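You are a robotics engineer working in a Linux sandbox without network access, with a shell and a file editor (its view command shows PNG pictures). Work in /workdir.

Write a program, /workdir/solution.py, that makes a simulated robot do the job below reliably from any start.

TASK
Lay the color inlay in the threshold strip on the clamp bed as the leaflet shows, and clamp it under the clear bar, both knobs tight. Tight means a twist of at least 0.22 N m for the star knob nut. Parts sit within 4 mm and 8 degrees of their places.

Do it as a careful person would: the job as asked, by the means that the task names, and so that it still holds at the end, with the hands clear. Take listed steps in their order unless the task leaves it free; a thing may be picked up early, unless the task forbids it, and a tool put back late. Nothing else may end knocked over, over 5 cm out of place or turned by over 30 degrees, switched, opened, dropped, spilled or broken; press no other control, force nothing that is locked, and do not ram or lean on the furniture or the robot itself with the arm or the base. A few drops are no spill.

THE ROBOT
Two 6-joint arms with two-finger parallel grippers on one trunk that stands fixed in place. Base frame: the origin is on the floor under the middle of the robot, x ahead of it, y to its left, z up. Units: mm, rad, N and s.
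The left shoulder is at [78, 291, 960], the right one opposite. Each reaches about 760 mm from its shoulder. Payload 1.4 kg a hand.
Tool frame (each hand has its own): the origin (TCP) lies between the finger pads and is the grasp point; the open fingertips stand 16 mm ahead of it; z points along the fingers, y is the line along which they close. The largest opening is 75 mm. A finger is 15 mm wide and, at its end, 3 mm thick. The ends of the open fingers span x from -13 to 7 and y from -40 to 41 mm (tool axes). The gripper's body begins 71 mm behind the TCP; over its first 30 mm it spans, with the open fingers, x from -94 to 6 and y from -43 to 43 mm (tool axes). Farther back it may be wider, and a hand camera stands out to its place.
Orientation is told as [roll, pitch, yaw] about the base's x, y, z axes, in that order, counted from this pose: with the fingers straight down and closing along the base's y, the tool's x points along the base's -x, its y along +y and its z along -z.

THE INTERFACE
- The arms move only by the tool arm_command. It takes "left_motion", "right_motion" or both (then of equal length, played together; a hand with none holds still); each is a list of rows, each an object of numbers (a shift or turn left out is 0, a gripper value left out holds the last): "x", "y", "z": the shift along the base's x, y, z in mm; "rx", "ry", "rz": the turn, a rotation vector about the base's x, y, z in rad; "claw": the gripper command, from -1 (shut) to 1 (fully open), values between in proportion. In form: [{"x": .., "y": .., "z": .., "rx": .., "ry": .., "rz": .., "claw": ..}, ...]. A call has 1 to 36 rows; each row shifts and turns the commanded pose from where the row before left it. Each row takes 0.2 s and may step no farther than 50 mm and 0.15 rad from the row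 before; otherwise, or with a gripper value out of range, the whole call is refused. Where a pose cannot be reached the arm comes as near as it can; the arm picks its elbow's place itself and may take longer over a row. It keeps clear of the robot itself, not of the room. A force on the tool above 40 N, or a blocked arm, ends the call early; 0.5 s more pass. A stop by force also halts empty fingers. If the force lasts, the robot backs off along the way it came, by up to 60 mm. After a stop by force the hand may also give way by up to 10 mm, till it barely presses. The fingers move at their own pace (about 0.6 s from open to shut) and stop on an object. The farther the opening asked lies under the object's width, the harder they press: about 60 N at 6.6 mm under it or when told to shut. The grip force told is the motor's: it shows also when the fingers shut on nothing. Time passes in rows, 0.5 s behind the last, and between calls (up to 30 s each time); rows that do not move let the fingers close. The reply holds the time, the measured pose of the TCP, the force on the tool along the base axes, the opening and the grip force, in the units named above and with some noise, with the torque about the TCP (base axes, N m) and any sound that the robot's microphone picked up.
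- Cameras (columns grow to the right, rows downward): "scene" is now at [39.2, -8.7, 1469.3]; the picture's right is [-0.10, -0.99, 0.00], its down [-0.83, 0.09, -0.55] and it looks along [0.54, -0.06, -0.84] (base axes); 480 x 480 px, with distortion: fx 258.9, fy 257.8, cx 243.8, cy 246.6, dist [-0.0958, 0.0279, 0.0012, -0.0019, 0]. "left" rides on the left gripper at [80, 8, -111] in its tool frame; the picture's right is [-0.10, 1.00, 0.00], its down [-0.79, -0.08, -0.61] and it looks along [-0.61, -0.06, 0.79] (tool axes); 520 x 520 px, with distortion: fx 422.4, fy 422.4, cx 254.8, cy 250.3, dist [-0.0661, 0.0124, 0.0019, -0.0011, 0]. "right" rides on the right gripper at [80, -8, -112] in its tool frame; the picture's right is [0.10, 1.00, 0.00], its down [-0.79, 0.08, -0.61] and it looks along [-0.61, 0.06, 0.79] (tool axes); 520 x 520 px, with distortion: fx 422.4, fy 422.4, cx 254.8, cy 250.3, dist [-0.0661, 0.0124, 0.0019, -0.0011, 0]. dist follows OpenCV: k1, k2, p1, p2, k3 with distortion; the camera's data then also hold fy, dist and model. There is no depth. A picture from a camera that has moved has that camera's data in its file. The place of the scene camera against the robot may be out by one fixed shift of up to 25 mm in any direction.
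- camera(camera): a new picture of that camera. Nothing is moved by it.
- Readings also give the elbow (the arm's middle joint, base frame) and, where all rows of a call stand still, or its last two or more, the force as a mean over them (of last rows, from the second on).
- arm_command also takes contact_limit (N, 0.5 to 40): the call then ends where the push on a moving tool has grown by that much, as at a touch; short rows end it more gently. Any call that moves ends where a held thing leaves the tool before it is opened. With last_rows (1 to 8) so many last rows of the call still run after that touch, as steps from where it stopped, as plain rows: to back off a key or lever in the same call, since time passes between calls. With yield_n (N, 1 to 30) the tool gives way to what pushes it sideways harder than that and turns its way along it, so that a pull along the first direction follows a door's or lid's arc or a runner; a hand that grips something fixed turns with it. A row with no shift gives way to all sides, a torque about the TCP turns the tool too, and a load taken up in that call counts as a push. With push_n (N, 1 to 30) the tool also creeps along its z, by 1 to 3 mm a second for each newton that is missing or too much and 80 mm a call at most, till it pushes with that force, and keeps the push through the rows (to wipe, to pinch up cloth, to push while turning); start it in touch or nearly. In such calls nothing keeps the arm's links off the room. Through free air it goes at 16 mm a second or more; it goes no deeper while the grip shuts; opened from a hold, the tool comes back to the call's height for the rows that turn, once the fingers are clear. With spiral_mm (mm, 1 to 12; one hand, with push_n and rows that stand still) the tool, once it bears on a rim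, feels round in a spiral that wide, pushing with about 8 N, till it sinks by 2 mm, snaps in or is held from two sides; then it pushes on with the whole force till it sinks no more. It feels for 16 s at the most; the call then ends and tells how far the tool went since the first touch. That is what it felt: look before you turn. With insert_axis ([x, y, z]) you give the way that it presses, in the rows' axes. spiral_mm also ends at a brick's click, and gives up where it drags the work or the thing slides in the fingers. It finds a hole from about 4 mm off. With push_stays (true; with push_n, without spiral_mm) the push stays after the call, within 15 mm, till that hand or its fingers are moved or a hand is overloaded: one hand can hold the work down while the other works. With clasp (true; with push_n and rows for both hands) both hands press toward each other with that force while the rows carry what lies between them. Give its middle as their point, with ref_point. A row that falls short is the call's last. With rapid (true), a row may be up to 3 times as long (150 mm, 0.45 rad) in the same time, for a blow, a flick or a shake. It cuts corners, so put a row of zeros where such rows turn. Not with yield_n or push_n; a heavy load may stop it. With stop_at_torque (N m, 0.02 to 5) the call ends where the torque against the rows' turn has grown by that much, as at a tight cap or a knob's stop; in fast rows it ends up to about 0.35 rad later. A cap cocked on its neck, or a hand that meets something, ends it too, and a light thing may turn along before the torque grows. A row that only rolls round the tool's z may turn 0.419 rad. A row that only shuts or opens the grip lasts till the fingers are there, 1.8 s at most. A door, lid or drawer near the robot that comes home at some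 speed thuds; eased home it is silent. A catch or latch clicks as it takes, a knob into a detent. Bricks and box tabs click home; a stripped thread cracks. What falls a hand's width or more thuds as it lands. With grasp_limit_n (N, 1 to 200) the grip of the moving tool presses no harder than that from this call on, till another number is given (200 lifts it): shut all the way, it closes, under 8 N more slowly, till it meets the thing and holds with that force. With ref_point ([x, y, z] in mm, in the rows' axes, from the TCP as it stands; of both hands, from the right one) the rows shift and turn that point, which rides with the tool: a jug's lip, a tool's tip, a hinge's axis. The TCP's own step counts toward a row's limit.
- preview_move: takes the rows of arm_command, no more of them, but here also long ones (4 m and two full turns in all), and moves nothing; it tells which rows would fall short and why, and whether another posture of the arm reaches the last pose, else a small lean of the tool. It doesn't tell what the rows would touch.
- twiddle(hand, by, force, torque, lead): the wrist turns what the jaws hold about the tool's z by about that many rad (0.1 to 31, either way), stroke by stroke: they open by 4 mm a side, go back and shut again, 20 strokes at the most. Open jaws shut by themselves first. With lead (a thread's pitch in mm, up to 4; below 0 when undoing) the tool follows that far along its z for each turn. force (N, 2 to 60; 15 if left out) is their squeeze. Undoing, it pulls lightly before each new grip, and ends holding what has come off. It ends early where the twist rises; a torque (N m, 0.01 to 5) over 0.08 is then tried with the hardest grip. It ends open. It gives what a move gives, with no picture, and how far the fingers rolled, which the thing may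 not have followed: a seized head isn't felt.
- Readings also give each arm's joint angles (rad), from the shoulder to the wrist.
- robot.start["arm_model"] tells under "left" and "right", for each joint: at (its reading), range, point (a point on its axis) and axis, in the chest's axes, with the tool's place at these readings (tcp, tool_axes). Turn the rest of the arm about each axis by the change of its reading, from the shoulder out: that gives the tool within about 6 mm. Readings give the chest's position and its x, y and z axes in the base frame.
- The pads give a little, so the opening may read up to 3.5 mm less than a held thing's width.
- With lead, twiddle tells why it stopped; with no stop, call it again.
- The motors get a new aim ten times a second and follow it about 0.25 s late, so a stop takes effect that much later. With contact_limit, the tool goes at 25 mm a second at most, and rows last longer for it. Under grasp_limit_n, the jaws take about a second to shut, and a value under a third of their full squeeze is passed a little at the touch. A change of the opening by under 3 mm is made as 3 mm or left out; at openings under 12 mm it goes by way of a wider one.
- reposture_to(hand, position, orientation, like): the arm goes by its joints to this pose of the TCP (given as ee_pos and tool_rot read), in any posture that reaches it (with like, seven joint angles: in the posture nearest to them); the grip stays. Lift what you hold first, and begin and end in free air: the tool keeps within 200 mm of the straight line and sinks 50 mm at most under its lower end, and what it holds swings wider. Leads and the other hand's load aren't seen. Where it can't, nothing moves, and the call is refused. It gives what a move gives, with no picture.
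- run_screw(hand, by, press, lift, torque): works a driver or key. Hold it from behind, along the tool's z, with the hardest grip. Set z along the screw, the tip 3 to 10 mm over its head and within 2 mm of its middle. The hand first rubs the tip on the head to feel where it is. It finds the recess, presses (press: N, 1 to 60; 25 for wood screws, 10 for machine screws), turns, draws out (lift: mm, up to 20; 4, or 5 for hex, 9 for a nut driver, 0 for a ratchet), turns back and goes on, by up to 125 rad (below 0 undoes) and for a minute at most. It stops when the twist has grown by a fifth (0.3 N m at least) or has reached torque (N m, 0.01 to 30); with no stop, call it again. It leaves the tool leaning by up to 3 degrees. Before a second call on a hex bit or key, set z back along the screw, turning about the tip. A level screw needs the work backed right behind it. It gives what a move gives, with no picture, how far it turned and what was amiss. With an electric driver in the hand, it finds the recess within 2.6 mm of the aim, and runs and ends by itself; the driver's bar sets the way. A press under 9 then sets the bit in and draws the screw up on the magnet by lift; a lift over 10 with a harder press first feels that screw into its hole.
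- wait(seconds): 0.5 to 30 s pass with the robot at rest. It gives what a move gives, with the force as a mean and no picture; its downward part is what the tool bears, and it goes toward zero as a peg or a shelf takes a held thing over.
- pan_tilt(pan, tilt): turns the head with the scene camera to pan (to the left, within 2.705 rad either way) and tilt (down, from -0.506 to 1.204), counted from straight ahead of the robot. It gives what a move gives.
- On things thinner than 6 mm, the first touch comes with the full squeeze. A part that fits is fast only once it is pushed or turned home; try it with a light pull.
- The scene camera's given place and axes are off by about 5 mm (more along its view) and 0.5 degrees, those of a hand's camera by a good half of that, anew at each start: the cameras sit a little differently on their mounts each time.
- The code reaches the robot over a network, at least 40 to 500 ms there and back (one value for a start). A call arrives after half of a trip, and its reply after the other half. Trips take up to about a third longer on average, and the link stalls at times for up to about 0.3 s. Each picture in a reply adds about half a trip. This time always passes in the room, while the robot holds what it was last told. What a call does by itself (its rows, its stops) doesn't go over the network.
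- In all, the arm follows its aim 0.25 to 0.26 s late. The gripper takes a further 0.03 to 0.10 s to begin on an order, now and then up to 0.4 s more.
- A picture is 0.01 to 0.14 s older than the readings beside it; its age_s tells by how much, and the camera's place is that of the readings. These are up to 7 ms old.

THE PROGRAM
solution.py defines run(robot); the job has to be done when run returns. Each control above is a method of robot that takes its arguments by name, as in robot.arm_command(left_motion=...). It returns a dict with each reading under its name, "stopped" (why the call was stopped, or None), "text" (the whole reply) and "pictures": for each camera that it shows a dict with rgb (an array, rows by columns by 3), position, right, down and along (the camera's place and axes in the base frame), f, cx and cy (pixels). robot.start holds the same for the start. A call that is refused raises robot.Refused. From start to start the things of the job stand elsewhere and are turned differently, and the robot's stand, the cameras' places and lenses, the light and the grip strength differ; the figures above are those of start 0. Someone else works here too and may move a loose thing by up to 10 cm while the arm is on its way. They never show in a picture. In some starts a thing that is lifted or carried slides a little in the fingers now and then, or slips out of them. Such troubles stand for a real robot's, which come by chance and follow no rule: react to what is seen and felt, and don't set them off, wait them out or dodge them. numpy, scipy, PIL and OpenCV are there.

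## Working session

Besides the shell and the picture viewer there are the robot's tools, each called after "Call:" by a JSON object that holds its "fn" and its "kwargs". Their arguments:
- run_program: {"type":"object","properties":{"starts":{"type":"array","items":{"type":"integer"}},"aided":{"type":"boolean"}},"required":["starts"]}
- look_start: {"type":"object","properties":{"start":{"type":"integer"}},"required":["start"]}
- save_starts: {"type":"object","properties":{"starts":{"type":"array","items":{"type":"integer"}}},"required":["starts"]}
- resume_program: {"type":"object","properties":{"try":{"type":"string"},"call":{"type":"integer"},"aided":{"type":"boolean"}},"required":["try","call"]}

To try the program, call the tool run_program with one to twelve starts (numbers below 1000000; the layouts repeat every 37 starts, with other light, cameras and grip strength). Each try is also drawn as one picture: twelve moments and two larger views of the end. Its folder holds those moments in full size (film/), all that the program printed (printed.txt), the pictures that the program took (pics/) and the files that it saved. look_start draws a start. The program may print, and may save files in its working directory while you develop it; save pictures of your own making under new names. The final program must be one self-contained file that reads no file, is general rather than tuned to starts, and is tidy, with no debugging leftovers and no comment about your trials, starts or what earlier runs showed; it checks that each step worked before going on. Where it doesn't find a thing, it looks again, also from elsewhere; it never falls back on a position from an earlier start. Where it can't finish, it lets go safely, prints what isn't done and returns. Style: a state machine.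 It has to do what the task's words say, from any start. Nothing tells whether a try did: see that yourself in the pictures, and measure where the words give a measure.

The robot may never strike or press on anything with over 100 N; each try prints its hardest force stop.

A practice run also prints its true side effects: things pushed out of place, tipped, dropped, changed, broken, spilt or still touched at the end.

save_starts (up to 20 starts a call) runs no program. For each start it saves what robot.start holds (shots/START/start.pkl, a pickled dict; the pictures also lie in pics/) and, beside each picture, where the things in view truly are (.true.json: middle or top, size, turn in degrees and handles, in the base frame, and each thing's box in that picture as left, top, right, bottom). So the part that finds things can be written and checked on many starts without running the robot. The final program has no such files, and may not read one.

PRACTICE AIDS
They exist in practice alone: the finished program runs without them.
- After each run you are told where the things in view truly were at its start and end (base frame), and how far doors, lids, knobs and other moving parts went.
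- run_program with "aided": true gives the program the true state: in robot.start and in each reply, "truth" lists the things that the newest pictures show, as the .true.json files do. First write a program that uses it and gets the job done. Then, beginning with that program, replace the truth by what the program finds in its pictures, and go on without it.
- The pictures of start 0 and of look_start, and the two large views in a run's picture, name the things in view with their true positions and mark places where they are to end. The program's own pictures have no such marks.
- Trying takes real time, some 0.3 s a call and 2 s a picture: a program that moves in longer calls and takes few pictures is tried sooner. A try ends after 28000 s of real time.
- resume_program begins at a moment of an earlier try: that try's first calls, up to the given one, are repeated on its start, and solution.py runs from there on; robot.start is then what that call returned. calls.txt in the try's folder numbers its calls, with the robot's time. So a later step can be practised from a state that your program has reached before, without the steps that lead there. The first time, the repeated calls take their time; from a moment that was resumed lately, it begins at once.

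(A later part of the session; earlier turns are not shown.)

```bash
cd /workdir && cat src/80_work.py
```

```text
# ----------------------------------------------------------------- handling

STRIP_PLACE = shifted(ACROSS, BED_TOP * UP)
BAR_PLACE = shifted(STRIP_PLACE, (GROOVE_FLOOR + PIECE_HEIGHT) * UP)


def screwed(T, angle):
    """A knob's pose after turning it down its thread by an angle, or by each of several."""
    return T @ pose(np.multiply.outer(angle, -UP * PITCH / math.tau), rot_z(-angle))


def flush(kind, in_hand):
    """The pose in the hand that a thing takes if the pads square it up."""
    jaw = max(kind.jaws, key=lambda jaw: abs(in_hand[1, :3] @ jaw.axis))
    axis = in_hand[:3, :3] @ jaw.axis
    grip = apply(inverse(in_hand), 12 * UP) * (1, 0, 1) if kind.long else jaw.centre
    R = rot_exp(np.cross(axis, (0, np.sign(axis[1]), 0))) @ in_hand[:3, :3]
    return pose(apply(in_hand, grip) * (1, 0, 1) - R @ grip, R)


class Worker:
    """The single acts of the job: taking a thing, putting it down, laying it in its place."""

    def __init__(self, bench):
        self.bench = bench
        self.strip = bench.all_of(STRIP)[0]

    def place_of(self, kind, place):
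        if kind is KNOB:
            return pose((0, STUD_PLACE * (1 - 2 * place), STUD_TOP))
        return self.strip.T @ kind.seats[place] if kind in PIECES else STRIP_PLACE if kind is STRIP else BAR_PLACE

    def remeasure(self, thing, view):
        """Fits a resting thing anew in a picture; it is forgotten if it is not there."""
        self.bench.notice(view, thing)
        if thing.kind.long:
            T = refit_slab([view], thing.kind, thing.T, self.bench.covers([thing]), 14, 0.6)
            thing.forget()
            thing.T = T

    def grasp(self, planner):
        """Looks closely at the thing and closes a hand on it. Returns the plan that was followed."""
        bench, thing, looked = self.bench, planner.thing, None
        for _ in range(4):
            plan = planner.pick(looked)
            if plan is None:
                raise Setback(f"no grip on the {thing.kind.name} is in reach")
            arm = plan.arm
            log("plan", thing.kind.name, arm.name, plan.cost, describe(plan.T), plan.T[:3, 3], plan.opening)  #dbg
            if looked is arm and np.all(np.less(distance(raised(plan.T, 45), arm.tool), (30, 0.35))):
                break
            bench.use(arm)
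            bench.travel(arm, raised(plan.T, 45), FULL_OPENING)
            self.remeasure(thing, bench.look(arm))
            if thing.T is None:
                raise Setback(f"the {thing.kind.name} is not where it was")
            looked = arm
        planner.failed.append(plan.T)
        arm.move(raised(plan.T, 17), 10, plan.opening)
        arm.settle(raised(plan.T, 11), 1.5)
        if np.linalg.norm(arm.press(plan.T, step=4)[:3]) > 1.3:
            arm.press(plan.T)
        arm.relax()
        if offset(arm.tool, plan.T)[2] > 2:
            arm.press(shifted(plan.T, -UP))
        log("  at grip", show(offset(arm.tool, plan.T)))  #dbg
        arm.set_opening(0, thing.kind.force)
        log("  closed", arm.opening, show(offset(arm.tool, plan.T)))  #dbg
        if not max(6, plan.opening - (50 if thing.kind.long else 28)) < arm.opening < plan.opening - 3:
            self.release(arm, plan.opening)
            raise Setback(f"the grip on the {thing.kind.name} missed")
        return plan

    def take(self, planner):
        """Grips and lifts the thing. Returns the arm that holds it."""
        bench, thing, plan = self.bench, planner.thing, self.grasp(planner)
        arm, unswung = plan.arm, inverse(plan.arm.tool) @ thing.T
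        arm.held, arm.in_hand = thing, inverse(arm.tool) @ plan.swung
        if thing.kind.long:
            arm.lag.load_changed()
        arm.move(shifted(arm.tool, (36 if thing.kind.long else 30) * UP))
        self.fit_held(arm, [bench.look(arm)], [unswung, flush(thing.kind, arm.in_hand)], 0.25 if thing.kind is BAR else 0.45)
        planner.failed.pop()
        return arm

    def fit_held(self, arm, views, others=(), least_share=0.45):
        """Measures how the held thing sits in the hand, starting from how it last did and from some other poses."""
        thing, kind, starts = arm.held, arm.held.kind, [arm.in_hand, *others]
        turn = 0.02 if kind.long else 2.5 / kind.radius
        doubt = in_axes(arm.tool[:3, :3], spread(2.5, 1.5, 2, turn / 3, turn / 2, turn / 2))
        fit = best_fit(views, kind, arm.tool @ np.array(starts), doubt, self.bench.covers([thing]), 10)
        if fit.share < 0.7 and not kind.long:
            x, z, dip = grid((0, -4, 4), (0, 4), np.radians((0, -12, 12, -25, 25)))
            slid = pose(np.c_[x, 0 * x, z + 12], rot_y(dip)) @ pose(-12 * UP) @ arm.in_hand
            fit = best_fit(views, kind, [fit.T, *arm.tool @ slid], doubt, self.bench.covers([thing]), 6)
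        log("  held", fit.share, fit.count, "moved", show(offset(inverse(arm.tool) @ fit.T, arm.in_hand)), "opening", arm.opening)  #dbg
        if arm.opening < 6 or fit.share < least_share:
            raise Setback(f"the {kind.name} does not sit in the hand as it should")
        thing.T, arm.in_hand = fit.T, inverse(arm.tool) @ fit.T

    def release(self, arm, opening=None, rise=40):
        """Opens the fingers a little and draws the hand up."""
        self.bench.carry(arm)
        if arm.held and arm.held.kind.long:
            arm.lag.unload()
        arm.relax()
        arm.set_opening(arm.opening + 11 if opening is None else opening)
        arm.held = None
        arm.move(raised(arm.tool, rise), 8)
        arm.play([], 3, FULL_OPENING)

    def back_off(self, arm):
        """Draws a hand up from where it was stopped; what it has lost is forgotten, and what is stuck is let go."""
        arm.play([], 2)
        self.bench.carry(arm)
        if arm.held and arm.opening < 6:
            arm.held.forget()
            arm.held = None
            arm.lag.unload()
        T = arm.tool
        if not arm.held:
            if T[2, 3] < STUD_TOP + 40:
                self.release(arm)
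        elif arm.model.joints(shifted(T, 25 * UP))[1] and arm.press(shifted(T, 25 * UP))[2] < -14:
            arm.press(T)
            self.release(arm)

    def put_aside(self, arm, planner):
        """Puts the held thing down at the board's front, as upright as the hand can turn it.

        A long thing that touches down with one end is pressed on, so that it swivels level in the grip.
        """
        bench, thing = self.bench, arm.held
        cost, poses = planner.staging(arm, arm.in_hand[None])
        if not np.isfinite(cost[0]):
            raise Setback(f"there is no place to put the {thing.kind.name} down")
        log("stage", cost[0], describe(poses[0]), poses[0][:3, 3], np.degrees(tilt(poses[0] @ arm.in_hand)))  #dbg
        bench.travel(arm, shifted(poses[0], 25 * UP))
        bench.look(arm)
        arm.move(shifted(poses[0], 10 * UP))
        arm.press(shifted(poses[0], -UP), -0.5 * UP)
        flat = shifted(poses[0], (6 - apply(poses[0], finger_points(arm.opening))[:, 2].min()) * UP)
        if thing.kind.long and flat[2, 3] < poses[0][2, 3] - 10 and arm.model.joints(flat, 0.02)[1]:
            arm.press(flat, step=5)
            arm.in_hand = inverse(flat) @ pose(thing.T[:3, 3] * (1, 1, 0), rot_z(heading(thing.T)))
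        self.release(arm)
        self.remeasure(thing, bench.look(arm))

    def hand_at(self, arm, T, height=0.0):
        return shifted(T, np.multiply.outer(height, UP)) @ inverse(arm.in_hand)

    def post_observer(self, arm, point):
        """Brings the other hand to where its camera sees a point near the busy one. Returns the hands that look."""
        bench, other = self.bench, self.bench.other(arm)
        T = bench.vantage(other, point, 220, None, 0.6, arm)
        if T is None:
            return [arm]
        bench.travel(other, T, FULL_OPENING)
        return [arm, other]

    def lay_slab(self, arm, goal, clear):
        """Brings the strip or the bar over its pins or studs, lines it up under both cameras and lowers it."""
        bench, thing = self.bench, arm.held
        bench.travel(arm, self.hand_at(arm, goal, STUD_TOP + 12 - goal[2, 3]))
        ends = np.outer((1, -1), (thing.kind.size[0] / 2 - 18, 0, 0))
        lookers = self.post_observer(arm, np.array([0, arm.side * ends[0, 0], goal[2, 3] + clear + 15]))
        slid = [arm.in_hand @ pose((slide, 0, 0)) for slide in range(-72, 73, 8)]
        dipped = [arm.in_hand @ inverse(grip) @ pose(R=rot_y(dip)) @ grip for dip in np.radians((-9, -6, -3, 3, 6, 9))
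                  for grip in [pose(-inverse(arm.in_hand)[:3, 3] * (1, 0, 0))]]
        self.fit_held(arm, [bench.look(looker) for looker in lookers], [*slid, *dipped, flush(thing.kind, arm.in_hand)])

        def height():
            bench.carry(arm)
            log("  ends", apply(inverse(goal) @ thing.T, ends).ravel())  #dbg
            return apply(thing.T, ends)[:, 2].max() - goal[2, 3]

        turns = np.linspace(0, 2 * math.tau, 20)
        rattle = np.c_[np.c_[np.cos(turns), np.sin(turns)] * 1.5 * np.sin(turns / 4)[:, None] ** 2, np.full(20, -2.0)]
        for aside in [(0, 0), (0, 0), (0, 0), (0, 2), (0, -2), (2, 0), (-2, 0)]:
            aim = shifted(goal, (*aside, 0))
            arm.move(self.hand_at(arm, aim, clear + 6))
            self.fit_held(arm, [bench.look(looker) for looker in lookers])
            log("  over", show(offset(thing.T, goal)))  #dbg
            arm.settle(self.hand_at(arm, aim, clear + 3), 0.6)
            arm.press(self.hand_at(arm, aim, clear - 7), -UP)
            if height() < clear - 3:
                arm.follow(self.hand_at(arm, aim, np.maximum(np.linspace(clear - 7, 7 - clear, 20), 0)), rattle, 2)
                self.fit_held(arm, [bench.look(looker) for looker in lookers])
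                if height() < max(3, clear - 7):
                    self.release(arm)
                    thing.T = STRIP_PLACE if thing is self.strip else goal
                    return
        raise Setback(f"the {thing.kind.name} does not go down in its place")

    def bar_is_seated(self, bar):
        """Looks at both ends of the bar: whether it lies round its studs and flat on the pieces."""
        bench, ends = self.bench, np.outer((1, -1), (STUD_PLACE, 0, 0))
        views = [bench.look_at(bench.nearest_arm(end), end, 220, None, 0.6) for end in apply(BAR_PLACE, ends)]
        starts = [BAR_PLACE @ pose((a + b) / 2 * UP, rot_y((b - a) / (2 * STUD_PLACE)))
                  for a, b in itertools.product((0, 6, 12, 19), repeat=2)]
        fit = best_fit([view for view in views if view], BAR, starts, spread(2, 2, 2, 0.015, 0.01, 0.01), bench.covers([bar]), 8)
        off = abs(apply(fit.T, ends) - apply(BAR_PLACE, ends)).max()
        log("  bar", fit.share, fit.count, (apply(fit.T, ends) - apply(BAR_PLACE, ends)).ravel())  #dbg
        bar.T = fit.T if off > 3 else BAR_PLACE
        return fit.share > 0.45 and off < 3

    def start_knob(self, arm, goal):
        """Sets a knob on its stud and gives it one stroke, till a light pull shows that the thread has it."""
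        bench, knob = self.bench, arm.held
        bench.travel(arm, self.hand_at(arm, goal, HOVER))
        for aside in [(0, 0), (0, 0), (2.5, 0), (-2.5, 0), (0, 2.5), (0, -2.5)]:
            aim = shifted(goal, (*aside, 0))
            arm.move(self.hand_at(arm, aim, 9))
            self.fit_held(arm, [bench.look(arm)])
            arm.settle(self.hand_at(arm, aim, 3))
            if arm.press(self.hand_at(arm, aim, -1), -2 * UP)[2] > 5:
                raise Setback("something is in the way of the knob")
            arm.follow(self.hand_at(arm, screwed(aim, np.linspace(0, STROKE, 25)), -1), -2 * UP)
            T = arm.tool
            if arm.press(T, 3 * UP)[2] < 4:
                arm.press(T)
                self.release(arm, rise=HOVER)
                knob.T = screwed(goal, STROKE)
                return
            arm.follow(self.hand_at(arm, aim @ pose(R=rot_z(np.linspace(-STROKE, 0, 20))), 9))
        raise Setback("the knob does not take its thread")

    def knob_is_on(self, view, knob):
        """Whether the knob that was let go shows upright on its stud; if it does, its turn is taken from the picture."""
        fit = best_fit([view], KNOB, screwed(knob.T, np.radians((0, -15, 15))), spread(1, 1, 1, 0.01, 0.01, 0.2),
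                       self.bench.covers([knob]), 6)
        log("  knob", fit.share, fit.count, show(offset(fit.T, knob.T)))  #dbg
        if fit.share < 0.4:
            return False
        knob.T = screwed(knob.T, -offset(fit.T, knob.T)[5])
        return True

    def fit_inlay(self, view):
        """Fits the strip and the pieces in it as one body, so that they agree with this picture."""
        bench, parts = self.bench, [self.strip] + self.bench.inlaid()
        outlines = [(part.seat, thing_outline(part.kind, part.T, bench.covers([part]))) for part in parts]

        def outline(view, eye, reach):
            for M, own in outlines:
                for points, tangents, out, likeness in own(view, apply(inverse(M), eye), reach):
                    yield apply(M, points), tangents @ M[:3, :3].T, out @ M[:3, :3].T, likeness

        starts = [(self.strip.T, narrowing(8)), *((shifted(STRIP_PLACE, (0, y, 0)), (4, 2, 2)) for y in (-1.5, 0, 1.5))]
        doubt = spread(0.7, 0.7, 0.3, 0.002, 0.002, 0.005)
        fit = max((fit_edges([view], T, outline, doubt, reaches, STRIP_PLACE) for T, reaches in starts), key=lambda fit: fit.count)
        log("  inlay", fit.share, fit.count, show(offset(fit.T, STRIP_PLACE)))  #dbg
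        if fit.share > 0.5:
            for part in parts:
                part.T = fit.T @ part.seat
        return fit

    def lay_piece(self, arm, goal):
        """Sets a piece into the groove by feel.

        It comes down tipped, a little aside and inward of its seat, so that its near edge is sure to
        enter. That edge is drawn against its wall, the piece is levelled and slid out to its neighbour.
        """
        bench, kind = self.bench, arm.held.kind
        seat = inverse(self.strip.T) @ goal
        inward = -np.sign(seat[0, 3]) * np.eye(3)[0]
        slides = np.arange(-2, 12, 0.25)
        ends = [(solid, self.strip.T) for solid in STRIP.solids[3:]] + [(p.kind.solids[0], p.T) for p in bench.inlaid()]
        room = clearance(self.strip.T @ shifted(seat, np.outer(slides, inward)), kind.rim, ends)
        gap, home, snug = slides[np.minimum(room, 4).argmax()], slides[(room > 0).argmax()], room.max() < 4
        near_side = -np.sign(goal[0, 1])
        outward, to_wall = -self.strip.T[:3, :3] @ inward, near_side * goal[:3, 1]

        def hand(height, slide=gap, aside=2.5, tip=math.radians(4.5)):
            across = -near_side * aside
            T = shifted(seat, slide * inward) @ pose((kind.slant * across, across, height), rot_x(-near_side * tip))
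            return self.hand_at(arm, self.strip.T @ T)

        log("  gap", gap, home, room.max())  #dbg
        bench.travel(arm, hand(40))
        for _ in range(3):
            arm.move(hand(18))
            view = bench.look(arm)
            self.fit_inlay(view)
            self.fit_held(arm, [view])
            arm.settle(hand(16), 0.8 if snug else 1.5)
            if not snug:
                arm.settle(hand(7), 1.0)
            if arm.press(hand(1), -1.0 * UP)[2] > 5:
                continue
            arm.press(hand(1.2, aside=-0.5), 1.6 * to_wall - 0.7 * UP)
            arm.press(hand(0, aside=-0.5, tip=0), 0.8 * to_wall - 1.8 * UP)
            if not snug:
                arm.press(hand(0, home, 0, 0), 1.6 * outward - 0.7 * UP)
            return self.release(arm)
        raise Setback(f"the {kind.name} does not go into the groove")

    def slide_inward(self, piece, slide):
        """Slides a laid piece a little way toward the middle of the groove."""
        arm, way = self.grasp(Planner(self.bench, piece, piece.T)).arm, -np.sign(piece.seat[0, 3]) * np.eye(3)[0]
        inward, start = self.strip.T[:3, :3] @ way, arm.tool
        for force in (0.0, 0.3, 0.6, 1.0):
            short = -arm.press(shifted(start, slide * inward), force * inward + 0.2 * UP)[:3] @ inward
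            if short < 0.7:
                break
        piece.seat = shifted(piece.seat, (slide - short) * way)
        piece.T = self.strip.T @ piece.seat
        self.release(arm)

    def shows_seated(self, piece, view):
        """Whether a piece looks more like lying in its seat than like riding on a rim."""
        inward, covers, fits = -np.sign(piece.seat[0, 3]) * np.eye(3)[0], self.bench.covers([piece]), []
        for asides, doubt in (((0,), spread(0.5, 2, 0.15, 0.003, 0.003, 0.02)),
                              ((-8, -5, -2, 2, 5, 8), spread(1.5, 2, 0.15, 0.003, 0.003, 0.04))):
            starts = [shifted(piece.seat, slide * inward) @ pose((0, aside, 1.5 * bool(aside)), rot_x(0.1 * np.sign(aside)))
                      for slide in (0, 2.5, 5) for aside in asides]
            fits.append(best_fit([view], piece.kind, self.strip.T @ np.array(starts), doubt, covers, 6))
        seated, riding = fits
        astray = abs(apply(inverse(self.strip.T), riding.T[:3, 3])[1]) > 2 and riding.share > seated.share + 0.15
        log("  lies", seated.share, seated.count, "riding", riding.share, riding.count, astray, "slide", (seated.T[:3, 3] - piece.T[:3, 3]) @ self.strip.T[:3, :3] @ inward)  #dbg
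        return seated.share > 0.6 and not astray

    def piece_is_seated(self, piece, view):
        """Whether the piece shows in its seat in this picture, or else in one from another side."""
        if self.shows_seated(piece, view):
            return True
        arm = self.bench.nearest_arm(piece.middle)
        for yaw, slant in ((0.0, 0.4), (1.3 * arm.side, 0.1)):
            view = self.bench.look_at(arm, piece.middle, 190, yaw, slant)
            if view and self.fit_inlay(view) and self.shows_seated(piece, view):
                return True
        return False
```

```bash
cd /workdir && cat src/82_clasp.py src/85_screw.py dev/debug.py dev/build.sh
```

```text
# ----------------------------------------------------------------- the bar behind the bed

def leftward(bar):
    """The bar's pose with its x to the left, so that its y points toward the robot."""
    return bar.T if bar.T[1, 0] > 0 else bar.T @ HALF_TURN


def find_again(bench, bar, arms):
    """Makes sure with the hands' cameras that the bar is where it was, and measures it anew."""
    T = refit_slab([bench.look(arm) for arm in arms], BAR, bar.T, bench.covers([bar]), 14, 0.45)
    bar.forget()
    if T is None:
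        raise Setback("the bar is not where it was")
    bar.T = T


class Tow:
    """One stroke of shut fingers that brings the bar to where it is easier to take.

    Hooked over its far edge, they draw it near and in line with the bed. Once it is, they push it
    by its end toward the middle between the arms. At its near end they merely swivel it, which is
    done only if it is needed to get any grip at all.
    """

    HOOK = 12.0

    def __init__(self, bench, bar, needed):
        self.bench, self.bar, self.cost, self.start = bench, bar, np.inf, leftward(bar)
        self.hooks = (-120, -90) * needed + (-45, 0, 40, 80, 120)
        yaws, rolls = degrees(-180, 165, 15), degrees(0, 70, 5)
        R = attitude(yaws[:, None], 0.0, rolls)
        for (first, last, force, extra), arm in itertools.product(self.strokes(), bench.arms):
            ends = [pose(point - FINGER_LENGTH * R[..., 2], R) for point in (first, last)]
            costs = [posture_cost(arm, poses) + 3 * rolls for poses in ends]
            for cost, poses, obstacles in zip(costs, ends, (bench.obstacles(), bench.obstacles([bar]))):
                if (can := np.isfinite(cost)).any():
                    cost[can] += room_cost(hand_room(arm, shifted(poses[can], 3 * UP), 0, obstacles))
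            total = costs[0].min(axis=1) + costs[1].min(axis=1) + extra
            if total.min() < self.cost:
                yaw, self.cost, self.arm, self.force = total.argmin(), total.min(), arm, force
                self.first, self.last = (poses[yaw, cost[yaw].argmin()] for poses, cost in zip(ends, costs))
        log("tow", self.cost, *([self.arm.name, describe(self.first), self.first[:3, 3], describe(self.last), self.last[:3, 3]] if np.isfinite(self.cost) else []))  #dbg

    def strokes(self):
        """Where the fingertips might start and end, with which force, and how much less that would be worth.

        Strokes that tip the bar over the board's edge are kept short, lest its raised end ride up on the bed.
        """
        T, (length, width, height) = self.start, BAR_SIZE
        left, right = apply(T, np.outer((1, -1), (length / 2, 0, 0)))[:, 0]
        on_table = T[2, 3] < TABLE + 2
        line = BOARD_HIGH[0] + width / 2 if on_table else np.clip(min(left, right), 80, 112)
        if max(left, right) > line + 25:
            for along in self.hooks:
                first = apply(T, (along * np.sign(left - right), -width / 2 - self.HOOK, height - 1))
                last = np.array([line + width / 2 + self.HOOK, first[1], TABLE * on_table + height - 1])
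                if first[0] > BOARD_HIGH[0] + width / 2 and not on_table:
                    last[0] = max(last[0], first[0] - max(min(left, right) - 80, 20))
                if first[0] > last[0] + 12:
                    yield first, last, -2.5 * UP, 5 * (along <= 0) + abs(along - 70) / 60
            return
        aside = np.mean([apply(arm.model.base, shoulder(arm.side))[1] for arm in self.bench.arms]) - T[1, 3]
        slides = np.sign(aside) * np.arange(10, min(abs(aside), 150), 10)
        room = clearance(T @ pose(np.outer(slides, (1, 0, 0))), BAR.surface, self.bench.bodies([self.bar])) if len(slides) else []
        for slide in slides[np.cumprod(np.greater(room, 5)) > 0][3:][::-3]:
            first = apply(T, (-np.sign(slide) * (length / 2 + 14), 0, 6))
            yield first, first + (slide + 7 * np.sign(slide)) * T[:3, 0], -0.3 * UP, -abs(slide) / 20

    def draw(self):
        bench, arm, bar = self.bench, self.arm, self.bar
        bench.use(arm)
        bench.travel(arm, raised(self.first, 60), FULL_OPENING)
        find_again(bench, bar, [arm])
        first = shifted(self.first, bar.T[:3, 3] - self.start[:3, 3])
        arm.set_opening(0, 30)
        arm.settle(shifted(first, 12 * UP), 1.5)
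        arm.press(first, self.force)
        bar.forget()
        shares = np.r_[0, eased(max(8, int(distance(self.last, first)[0] / 4)))]
        arm.follow(nudged(first, np.outer(shares, offset(self.last, first))), self.force, 2)
        log("  towed", show(offset(arm.tool, self.last)))  #dbg
        arm.move(shifted(self.last, 50 * UP), 8)


class Clasp:
    """Brings the bar to the board's front, pressed end to end between the shut fingers of both hands.

    It serves where the bar lies too far off for one hand to close across it. The hands lean out to
    get there and may come more upright on the way back, so that the bar lands on an edge and settles.
    """

    FORCE, GAP, HIGH = 7.0, 9.0, STUD_TOP + 32

    def __init__(self, bench, planner):
        self.bench, self.bar = bench, planner.thing
        self.cost, options = np.inf, [self.holds_at_rest(arm) for arm in bench.arms]
        places = planner.stage_places()[:, 6] + abs(np.array(STAGE)[:, 1] - self.bar.middle[1] / 2) / 90
        for place, roll in itertools.product(cheapest(places, 7), degrees(0, 36, 12)):
            landing = pose(STAGE[place] + (6 + 15 * math.sin(roll)) * UP, rot_y(roll) @ rot_z(math.pi / 2)) @ pose(-BAR.middle)
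            costs = [cost + self.cost_along(arm, self.way(landing)[3:], holds, -1) for arm, (holds, cost) in zip(bench.arms, options)]
            cost = max(cost.min() for cost in costs) + 2 * roll + places[place] - places.min()
            if cost < self.cost:
                self.cost, self.landing = cost, landing
                self.holds = [holds[cost.argmin()] for (holds, _), cost in zip(options, costs)]
        log("clasp", self.cost, *([self.landing[:3, 3], np.degrees(tilt(self.landing)), [describe(h) for h in self.holds]] if np.isfinite(self.cost) else []))  #dbg

    def way(self, landing):
        """The bar's poses: at rest, just lifted, high up, over the bed, high in front, landed."""
        start = leftward(self.bar)
        high, front = (shifted(T, (self.HIGH - T[2, 3]) * UP) for T in (pose(start[:3, 3], rot_z(heading(start))), landing))
        return np.array([start, shifted(start, 25 * UP), high, nudged(high, offset(front, high) / 2), front, landing])

    def cost_along(self, arm, way, holds, low):
        """For each hold: the worst posture on the way, and how cramped it is at the way's low pose."""
        poses = way[:, None] @ holds
        cost = posture_cost(arm, poses).max(axis=0)
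        if (can := np.isfinite(cost)).any():
            for gap in (0, self.GAP):
                cost[can] += room_cost(hand_room(arm, poses[low, can] @ pose((-gap, 0, 0)), 0, self.bench.obstacles([self.bar]))) / 4
        return cost

    def holds_at_rest(self, arm):
        """Poses, in the bar's frame, at which a hand lays its fingers' edges flat against its end; and their costs."""
        R = attitude(0.0, 0.0, degrees(-50, 50, 2.5))
        tips = apply(pose(R=R), finger_points(0.0))
        bottom = tips[..., 2].min(axis=1)
        touch = tips[..., 2] < bottom[:, None] + BAR_SIZE[2] - 2
        at = [BAR_SIZE[0] / 2 - tips[..., 0].min(axis=1), -(tips[..., 1] * touch).sum(axis=1) / touch.sum(axis=1), 2 - bottom]
        holds = pose(R=rot_z(math.pi * (arm.side > 0))) @ pose(np.stack(at, axis=1), R)
        return holds, self.cost_along(arm, self.way(np.eye(4))[:3], holds, 0)

    def beside(self, T, hold, height):
        return raised(T @ hold @ pose((-self.GAP, 0, 0)), height)

    def lead(self, start, end, forces=(FORCE, FORCE), gaps=(0, 0)):
        """Leads both hands with the bar from one pose to another, while their force and their gap to its ends change.

        Returns the bar's middle, and whether the hands are as far apart as the bar is long.
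        """
        shares = np.r_[0, eased(max(10, int(distance(end, start)[0] / 9)))]
        poses = nudged(start, np.outer(shares, offset(end, start)))
        force, gap = between(*np.transpose([forces, gaps]), shares).T
        parts = {}
        for arm, hold in zip(self.bench.arms, self.holds):
            inward = arm.side * poses[:, :3, 0]
            parts[arm] = arm.way_along(shifted(poses @ hold, -gap[:, None] * inward), force[:, None] * inward)
        play(parts, 2)
        left, right = (apply(arm.tool @ inverse(hold), BAR.middle) for arm, hold in zip(self.bench.arms, self.holds))
        log("  clasp", *[show(offset(arm.tool, end @ hold)) for arm, hold in zip(self.bench.arms, self.holds)])  #dbg
        return (left + right) / 2, (left - right) @ end[:3, 0] > -3 * self.FORCE

    def carry(self):
        bench, bar = self.bench, self.bar
        for arm, hold in zip(bench.arms, self.holds):
            bench.travel(arm, self.beside(leftward(bar), hold, 60), FULL_OPENING)
        find_again(bench, bar, bench.arms)
        for arm, hold in zip(bench.arms, self.holds):
            arm.set_opening(0, 30)
            arm.settle(self.beside(leftward(bar), hold, 22), 2.0)
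            arm.press(self.beside(leftward(bar), hold, 0))
        find_again(bench, bar, bench.arms)
        way = self.way(self.landing)
        bar.forget()
        self.lead(way[0], way[0], (0, self.FORCE), (self.GAP, 0))
        for start, end in zip(way, way[1:]):
            bar.last_place, held = self.lead(start, end)
            [peek(bench, arm) for arm in bench.arms[:1]]  #dbg
            if not held:
                break
        self.lead(end, end, (self.FORCE, 0), (0, self.GAP))
        for arm, hold in zip(bench.arms, self.holds):
            arm.move(self.beside(end, hold, 50), 8, FULL_OPENING)
        if not held:
            raise Setback("the bar slipped from between the hands")


class Screw:
    """A knob on its stud, turned stroke by stroke by the hand that reaches round it best."""

    OPENING, GRIP, SWING = 52.0, 45, STROKE / 2 + math.radians(10)
    SNUG, FIRM = 0.22, 0.5
    NEARLY_DOWN, ALL_BUT_DOWN, LOWEST = STUD_TOP - 4.8, STUD_TOP - 6.0, STUD_TOP - 11.0

    def __init__(self, bench, knob):
        self.bench, self.knob = bench, knob
        yaws, ways = degrees(0, 350, 10), []
        for arm in bench.arms:
            poses = np.swapaxes([self.hand(yaws, lean) for lean in range(len(LEANS))], 0, 1)
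            cost = np.maximum(posture_cost(arm, poses), posture_cost(arm, shifted(poses, HOVER * UP)))
            cost += room_cost(clearance(poses, hand_points(arm, self.OPENING), bench.obstacles([knob])), 3)
            cost = worst_within(cost, round(2 * self.SWING / yaws[1]))
            yaw, lean = np.unravel_index(cost.argmin(), cost.shape)
            ways.append((cost.min(), arm, lean, yaws[yaw] - self.SWING))
        cost, self.arm, self.lean, self.middle = min(ways, key=lambda way: way[0])
        log("screw", self.arm.name, cost, np.degrees(LEANS[self.lean]), np.degrees(self.middle))  #dbg
        if not np.isfinite(cost):
            raise Setback("no hand reaches round the knob")
        self.yaw = self.middle

    @property
    def level(self):
        return self.knob.T[2, 3]

    def hand(self, yaw, lean=None):
        lean = self.lean if lean is None else lean
        return pose(self.knob.T[:3, 3] + HUB_HEIGHT * UP, rot_z(yaw)) @ pose(-FINGER_ENDS[lean], attitude(0, LEANS[lean]))

    def flat(self, sense):
        """The yaw at which the pads lie on the star's flats with most room to turn, clockwise for a sense of 1."""
        first = self.middle + sense * self.SWING
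        return first - sense * (sense * (first - heading(self.knob.T)) % KNOB.period)

    def swing_to(self, yaw, force=(0, 0, 0)):
        self.arm.follow(self.hand(np.linspace(self.yaw, yaw, 2 + int(abs(yaw - self.yaw) / 0.125))), force, 2)
        self.yaw = yaw

    def grip(self):
        self.arm.set_opening(0, self.GRIP)
        if not 31 < self.arm.opening < 41:
            self.knob.forget()
            raise Setback("the knob is not on its stud")

    def twist(self, angle):
        """Turns the knob clockwise by up to the angle, with a new grip if need be. Returns how far."""
        arm, sense = self.arm, np.sign(angle)
        if sense * (self.yaw - self.middle) < 0.1 - self.SWING:
            arm.relax(self.OPENING)
            self.swing_to(self.flat(sense))
            arm.lag.learn(arm.aim - arm.q)
            if distance(arm.tool, self.hand(self.yaw))[0] > 2.5:
                arm.move(self.hand(self.yaw))
            self.grip()
        angle = sense * min(abs(angle), sense * (self.yaw - self.middle) + self.SWING)
        self.swing_to(self.yaw - angle, -0.5 * UP)
        self.knob.T = screwed(self.knob.T, angle)
        log("  twist", self.level, np.degrees(self.yaw), show(offset(arm.tool, self.hand(self.yaw))), arm.moment[2], arm.opening)  #dbg
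        return angle

    def turn_down(self, level, torque, back=0.0):
        """Turns the knob till it is down to the level or has borne the torque twice running, and then back by an angle.

        Returns whether it has borne the torque.
        """
        bench, arm, self.yaw = self.bench, self.arm, self.flat(1)
        bench.use(arm)
        bench.travel(arm, shifted(self.hand(self.yaw), HOVER * UP), self.OPENING)
        bench.look(arm)
        arm.settle(shifted(self.hand(self.yaw), 14 * UP), 1.5)
        arm.move(self.hand(self.yaw))
        self.grip()
        borne, step = 0, 8
        while borne < 2 and self.level > level:
            self.twist(math.radians(step))
            borne = borne + 1 if arm.moment[2] > torque else 0
            step = 5 if borne else 12 if arm.moment[2] > 0.14 else 140 if self.level > self.ALL_BUT_DOWN else 30
        while back > 0.01:
            back += self.twist(-back)
        arm.relax(self.OPENING)
        arm.move(shifted(self.hand(self.yaw), 2 * HOVER * UP))
        return borne == 2


import pickle, time as _time
VIEWS = []
_LOG = []
np.set_printoptions(precision=1, suppress=True, linewidth=200)
def log(*a):
    if not _LOG: _LOG.append(open("dbg.txt", "w"))
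    print(*[round(float(x), 2) if isinstance(x, (float, np.floating)) else x for x in a], file=_LOG[0], flush=True)
def show(x):
    return np.r_[x[:3], np.degrees(x[3:])]
def record(view, name, arm=None):
    d = dict(name=name, rgb=view.image.astype(np.uint8), T=view.T.copy(), told=view.told, focal=view.focal, centre=view.centre, dist=view.dist, free=np.packbits(view.free))
    if arm is not None:
        d.update(tool=arm.tool, mount=arm.mount, opening=arm.opening, q=arm.q, base=arm.model.base, pinned=view.pinned)
    view.index = len(VIEWS)
    VIEWS.append(None)
    with open("views.pkl", "ab") as f: pickle.dump(d, f)
TAG=['']
def trace(arm, r):
    if not hasattr(arm,'aim'): return
    n=arm.name
    d=dict(name=n, tag=TAG[0], call=_N[0], aim=arm.aim, q=arm.q, j=np.delete(r[n+'_joint angles'],2), sag=arm.lag.sag, drag=arm.lag.drag, friction=arm.lag.friction, F=np.array(r[n+'_wrist_force']), M=arm.moment, opening=arm.opening, tool=arm.tool, text=r['text'] if TAG[0] else '')
    with open("trace.pkl","ab") as f: pickle.dump(d,f)
def describe(T):
    y=T[:3,1]; yaw=np.arctan2(-y[0],y[1]); roll=np.arcsin(y[2]); z=(rot_z(yaw)@rot_x(roll)).T@T[:3,2]
    return 'y%d l%d r%d'%tuple(np.rint(np.degrees([yaw,np.arctan2(-z[0],-z[2]),roll])))

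_N=[0,0.0]
import resource
def CALLS(): return "call %d t=%d" % tuple(_N) + " cpu=%d rss=%d" % (_time.process_time(), resource.getrusage(resource.RUSAGE_SELF).ru_maxrss/1024)
class Counted:
    def __init__(self, robot): self._r=robot; self.start=robot.start; self.Refused=robot.Refused
    def __getattr__(self, name):
        def f(**k):
            r=getattr(self._r,name)(**k); _N[0]+=1; _N[1]=r.get("t",_N[1])
            if r.get("sound") or "sound" in r["text"].lower() and "none" not in r["text"].lower().split("sound")[1][:12]: log("   SOUND", r["text"].lower().split("sound")[1][:90].replace("\n"," | "))
            odd=[l for l in r["text"].split("\n") if l and not l.startswith(("t:","left_","right_","chest","head","left joints","right joints","stops so far","stopped in"))]
            if odd and name=="arm_command": log("   TEXT",odd)
            if r.get("stopped"): log("   STOPPED", r["stopped"])
            return r
        return f
def run(robot):
    Job(Counted(robot)).run()

def snapshot(job, state):
    if state.name not in ("CHOOSE","LAY","TAKE","FETCH","RECOVER","FIND","TIGHTEN"): return
    b=job.bench; ix=lambda t: None if t is None else b.things.index(t)
    d=dict(state=state.name, inspected=job.inspected, crowded=job.crowded, red=b.bed_redness, light=b.light, things=[{k:v for k,v in t.__dict__.items() if k!="kind"} for t in b.things],
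           done=[(STEPS.index(s),ix(t)) for s,t in job.done.items()], step=job.step and STEPS.index(job.step), thing=ix(job.thing), arm=job.arm and job.arm.name,
           arms=[dict(model=a.model.__dict__, lag=a.lag.__dict__, held=ix(a.held), own={k:v for k,v in a.__dict__.items() if k not in("robot","model","lag","held")}) for a in b.arms])
    with open("snaps.pkl","ab") as f: pickle.dump((_N[0],d),f)
def restore(robot, blob):
    import base64, zlib
    n,d=pickle.loads(zlib.decompress(base64.b64decode(blob))); _N[0]=n
    robot=Counted(robot); st=dict(robot.start); st["pictures"]={k:robot._r.camera(camera=k)["pictures"][k] for k in ("left","right")}; robot.start=st; _N[0]+=2
    job=Job(robot); b=job.bench; b.bed_redness,b.light=d["red"],d.get("light") or {k:(w,w@TINT-0.02,240.) for k,w in d["wood"].items()}
    for t,x in zip(b.things,d["things"]): t.__dict__.update(x)
    for a,x in zip(b.arms,d["arms"]):
        a.model.__dict__.update(x["model"]); a.lag.__dict__.update(x["lag"]); a.__dict__.update(x["own"]); a.held=None if x["held"] is None else b.things[x["held"]]
        if a.name==d["arm"]: job.arm=a
    job.surveyed=True; job.crowded=d.get("crowded",True); job.inspected=d.get("inspected",True)
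    job.done={STEPS[s]:b.things[t] for s,t in d["done"]}
    for s,t in job.done.items():
        if s.kind is STRIP: t.T=pose(t.T[:3,3],rot_z(heading(t.T)))
        if s.kind in PIECES: t.seat=s.kind.seats[s.place]; t.T=job.worker.strip.T@t.seat
    if d["step"] is not None:
        job.step=STEPS[d["step"]]; job.thing=b.things[d["thing"]]; job.planner=Planner(b,job.thing,job.worker.place_of(*job.step))
    return job, State[d["state"]]
PEEK=[False]
def peek(bench, arm):
    if not PEEK[0]: return
    r=bench.robot.camera(camera=arm.name); v=View(r["pictures"][arm.name]); v.T=arm.tool@arm.mount; v.pinned=False; record(v,arm.name,arm)
    log("  peek",len(VIEWS)-1,[(t["centre"],t["yaw"],t["tilt"]) for t in r.get("truth",[]) if "bar" in t["name"]])
#!/bin/bash
# usage: build.sh final | build.sh [extra files]
cd /workdir
if [ "$1" = final ]; then cat src/*.py | grep -v '#dbg$' > solution.py; else cat src/*.py dev/debug.py "$@" > solution.py; fi
python3 -c "compile(open('solution.py').read(),'s','exec')" && wc -l solution.py
python3 dev/lint.py
```

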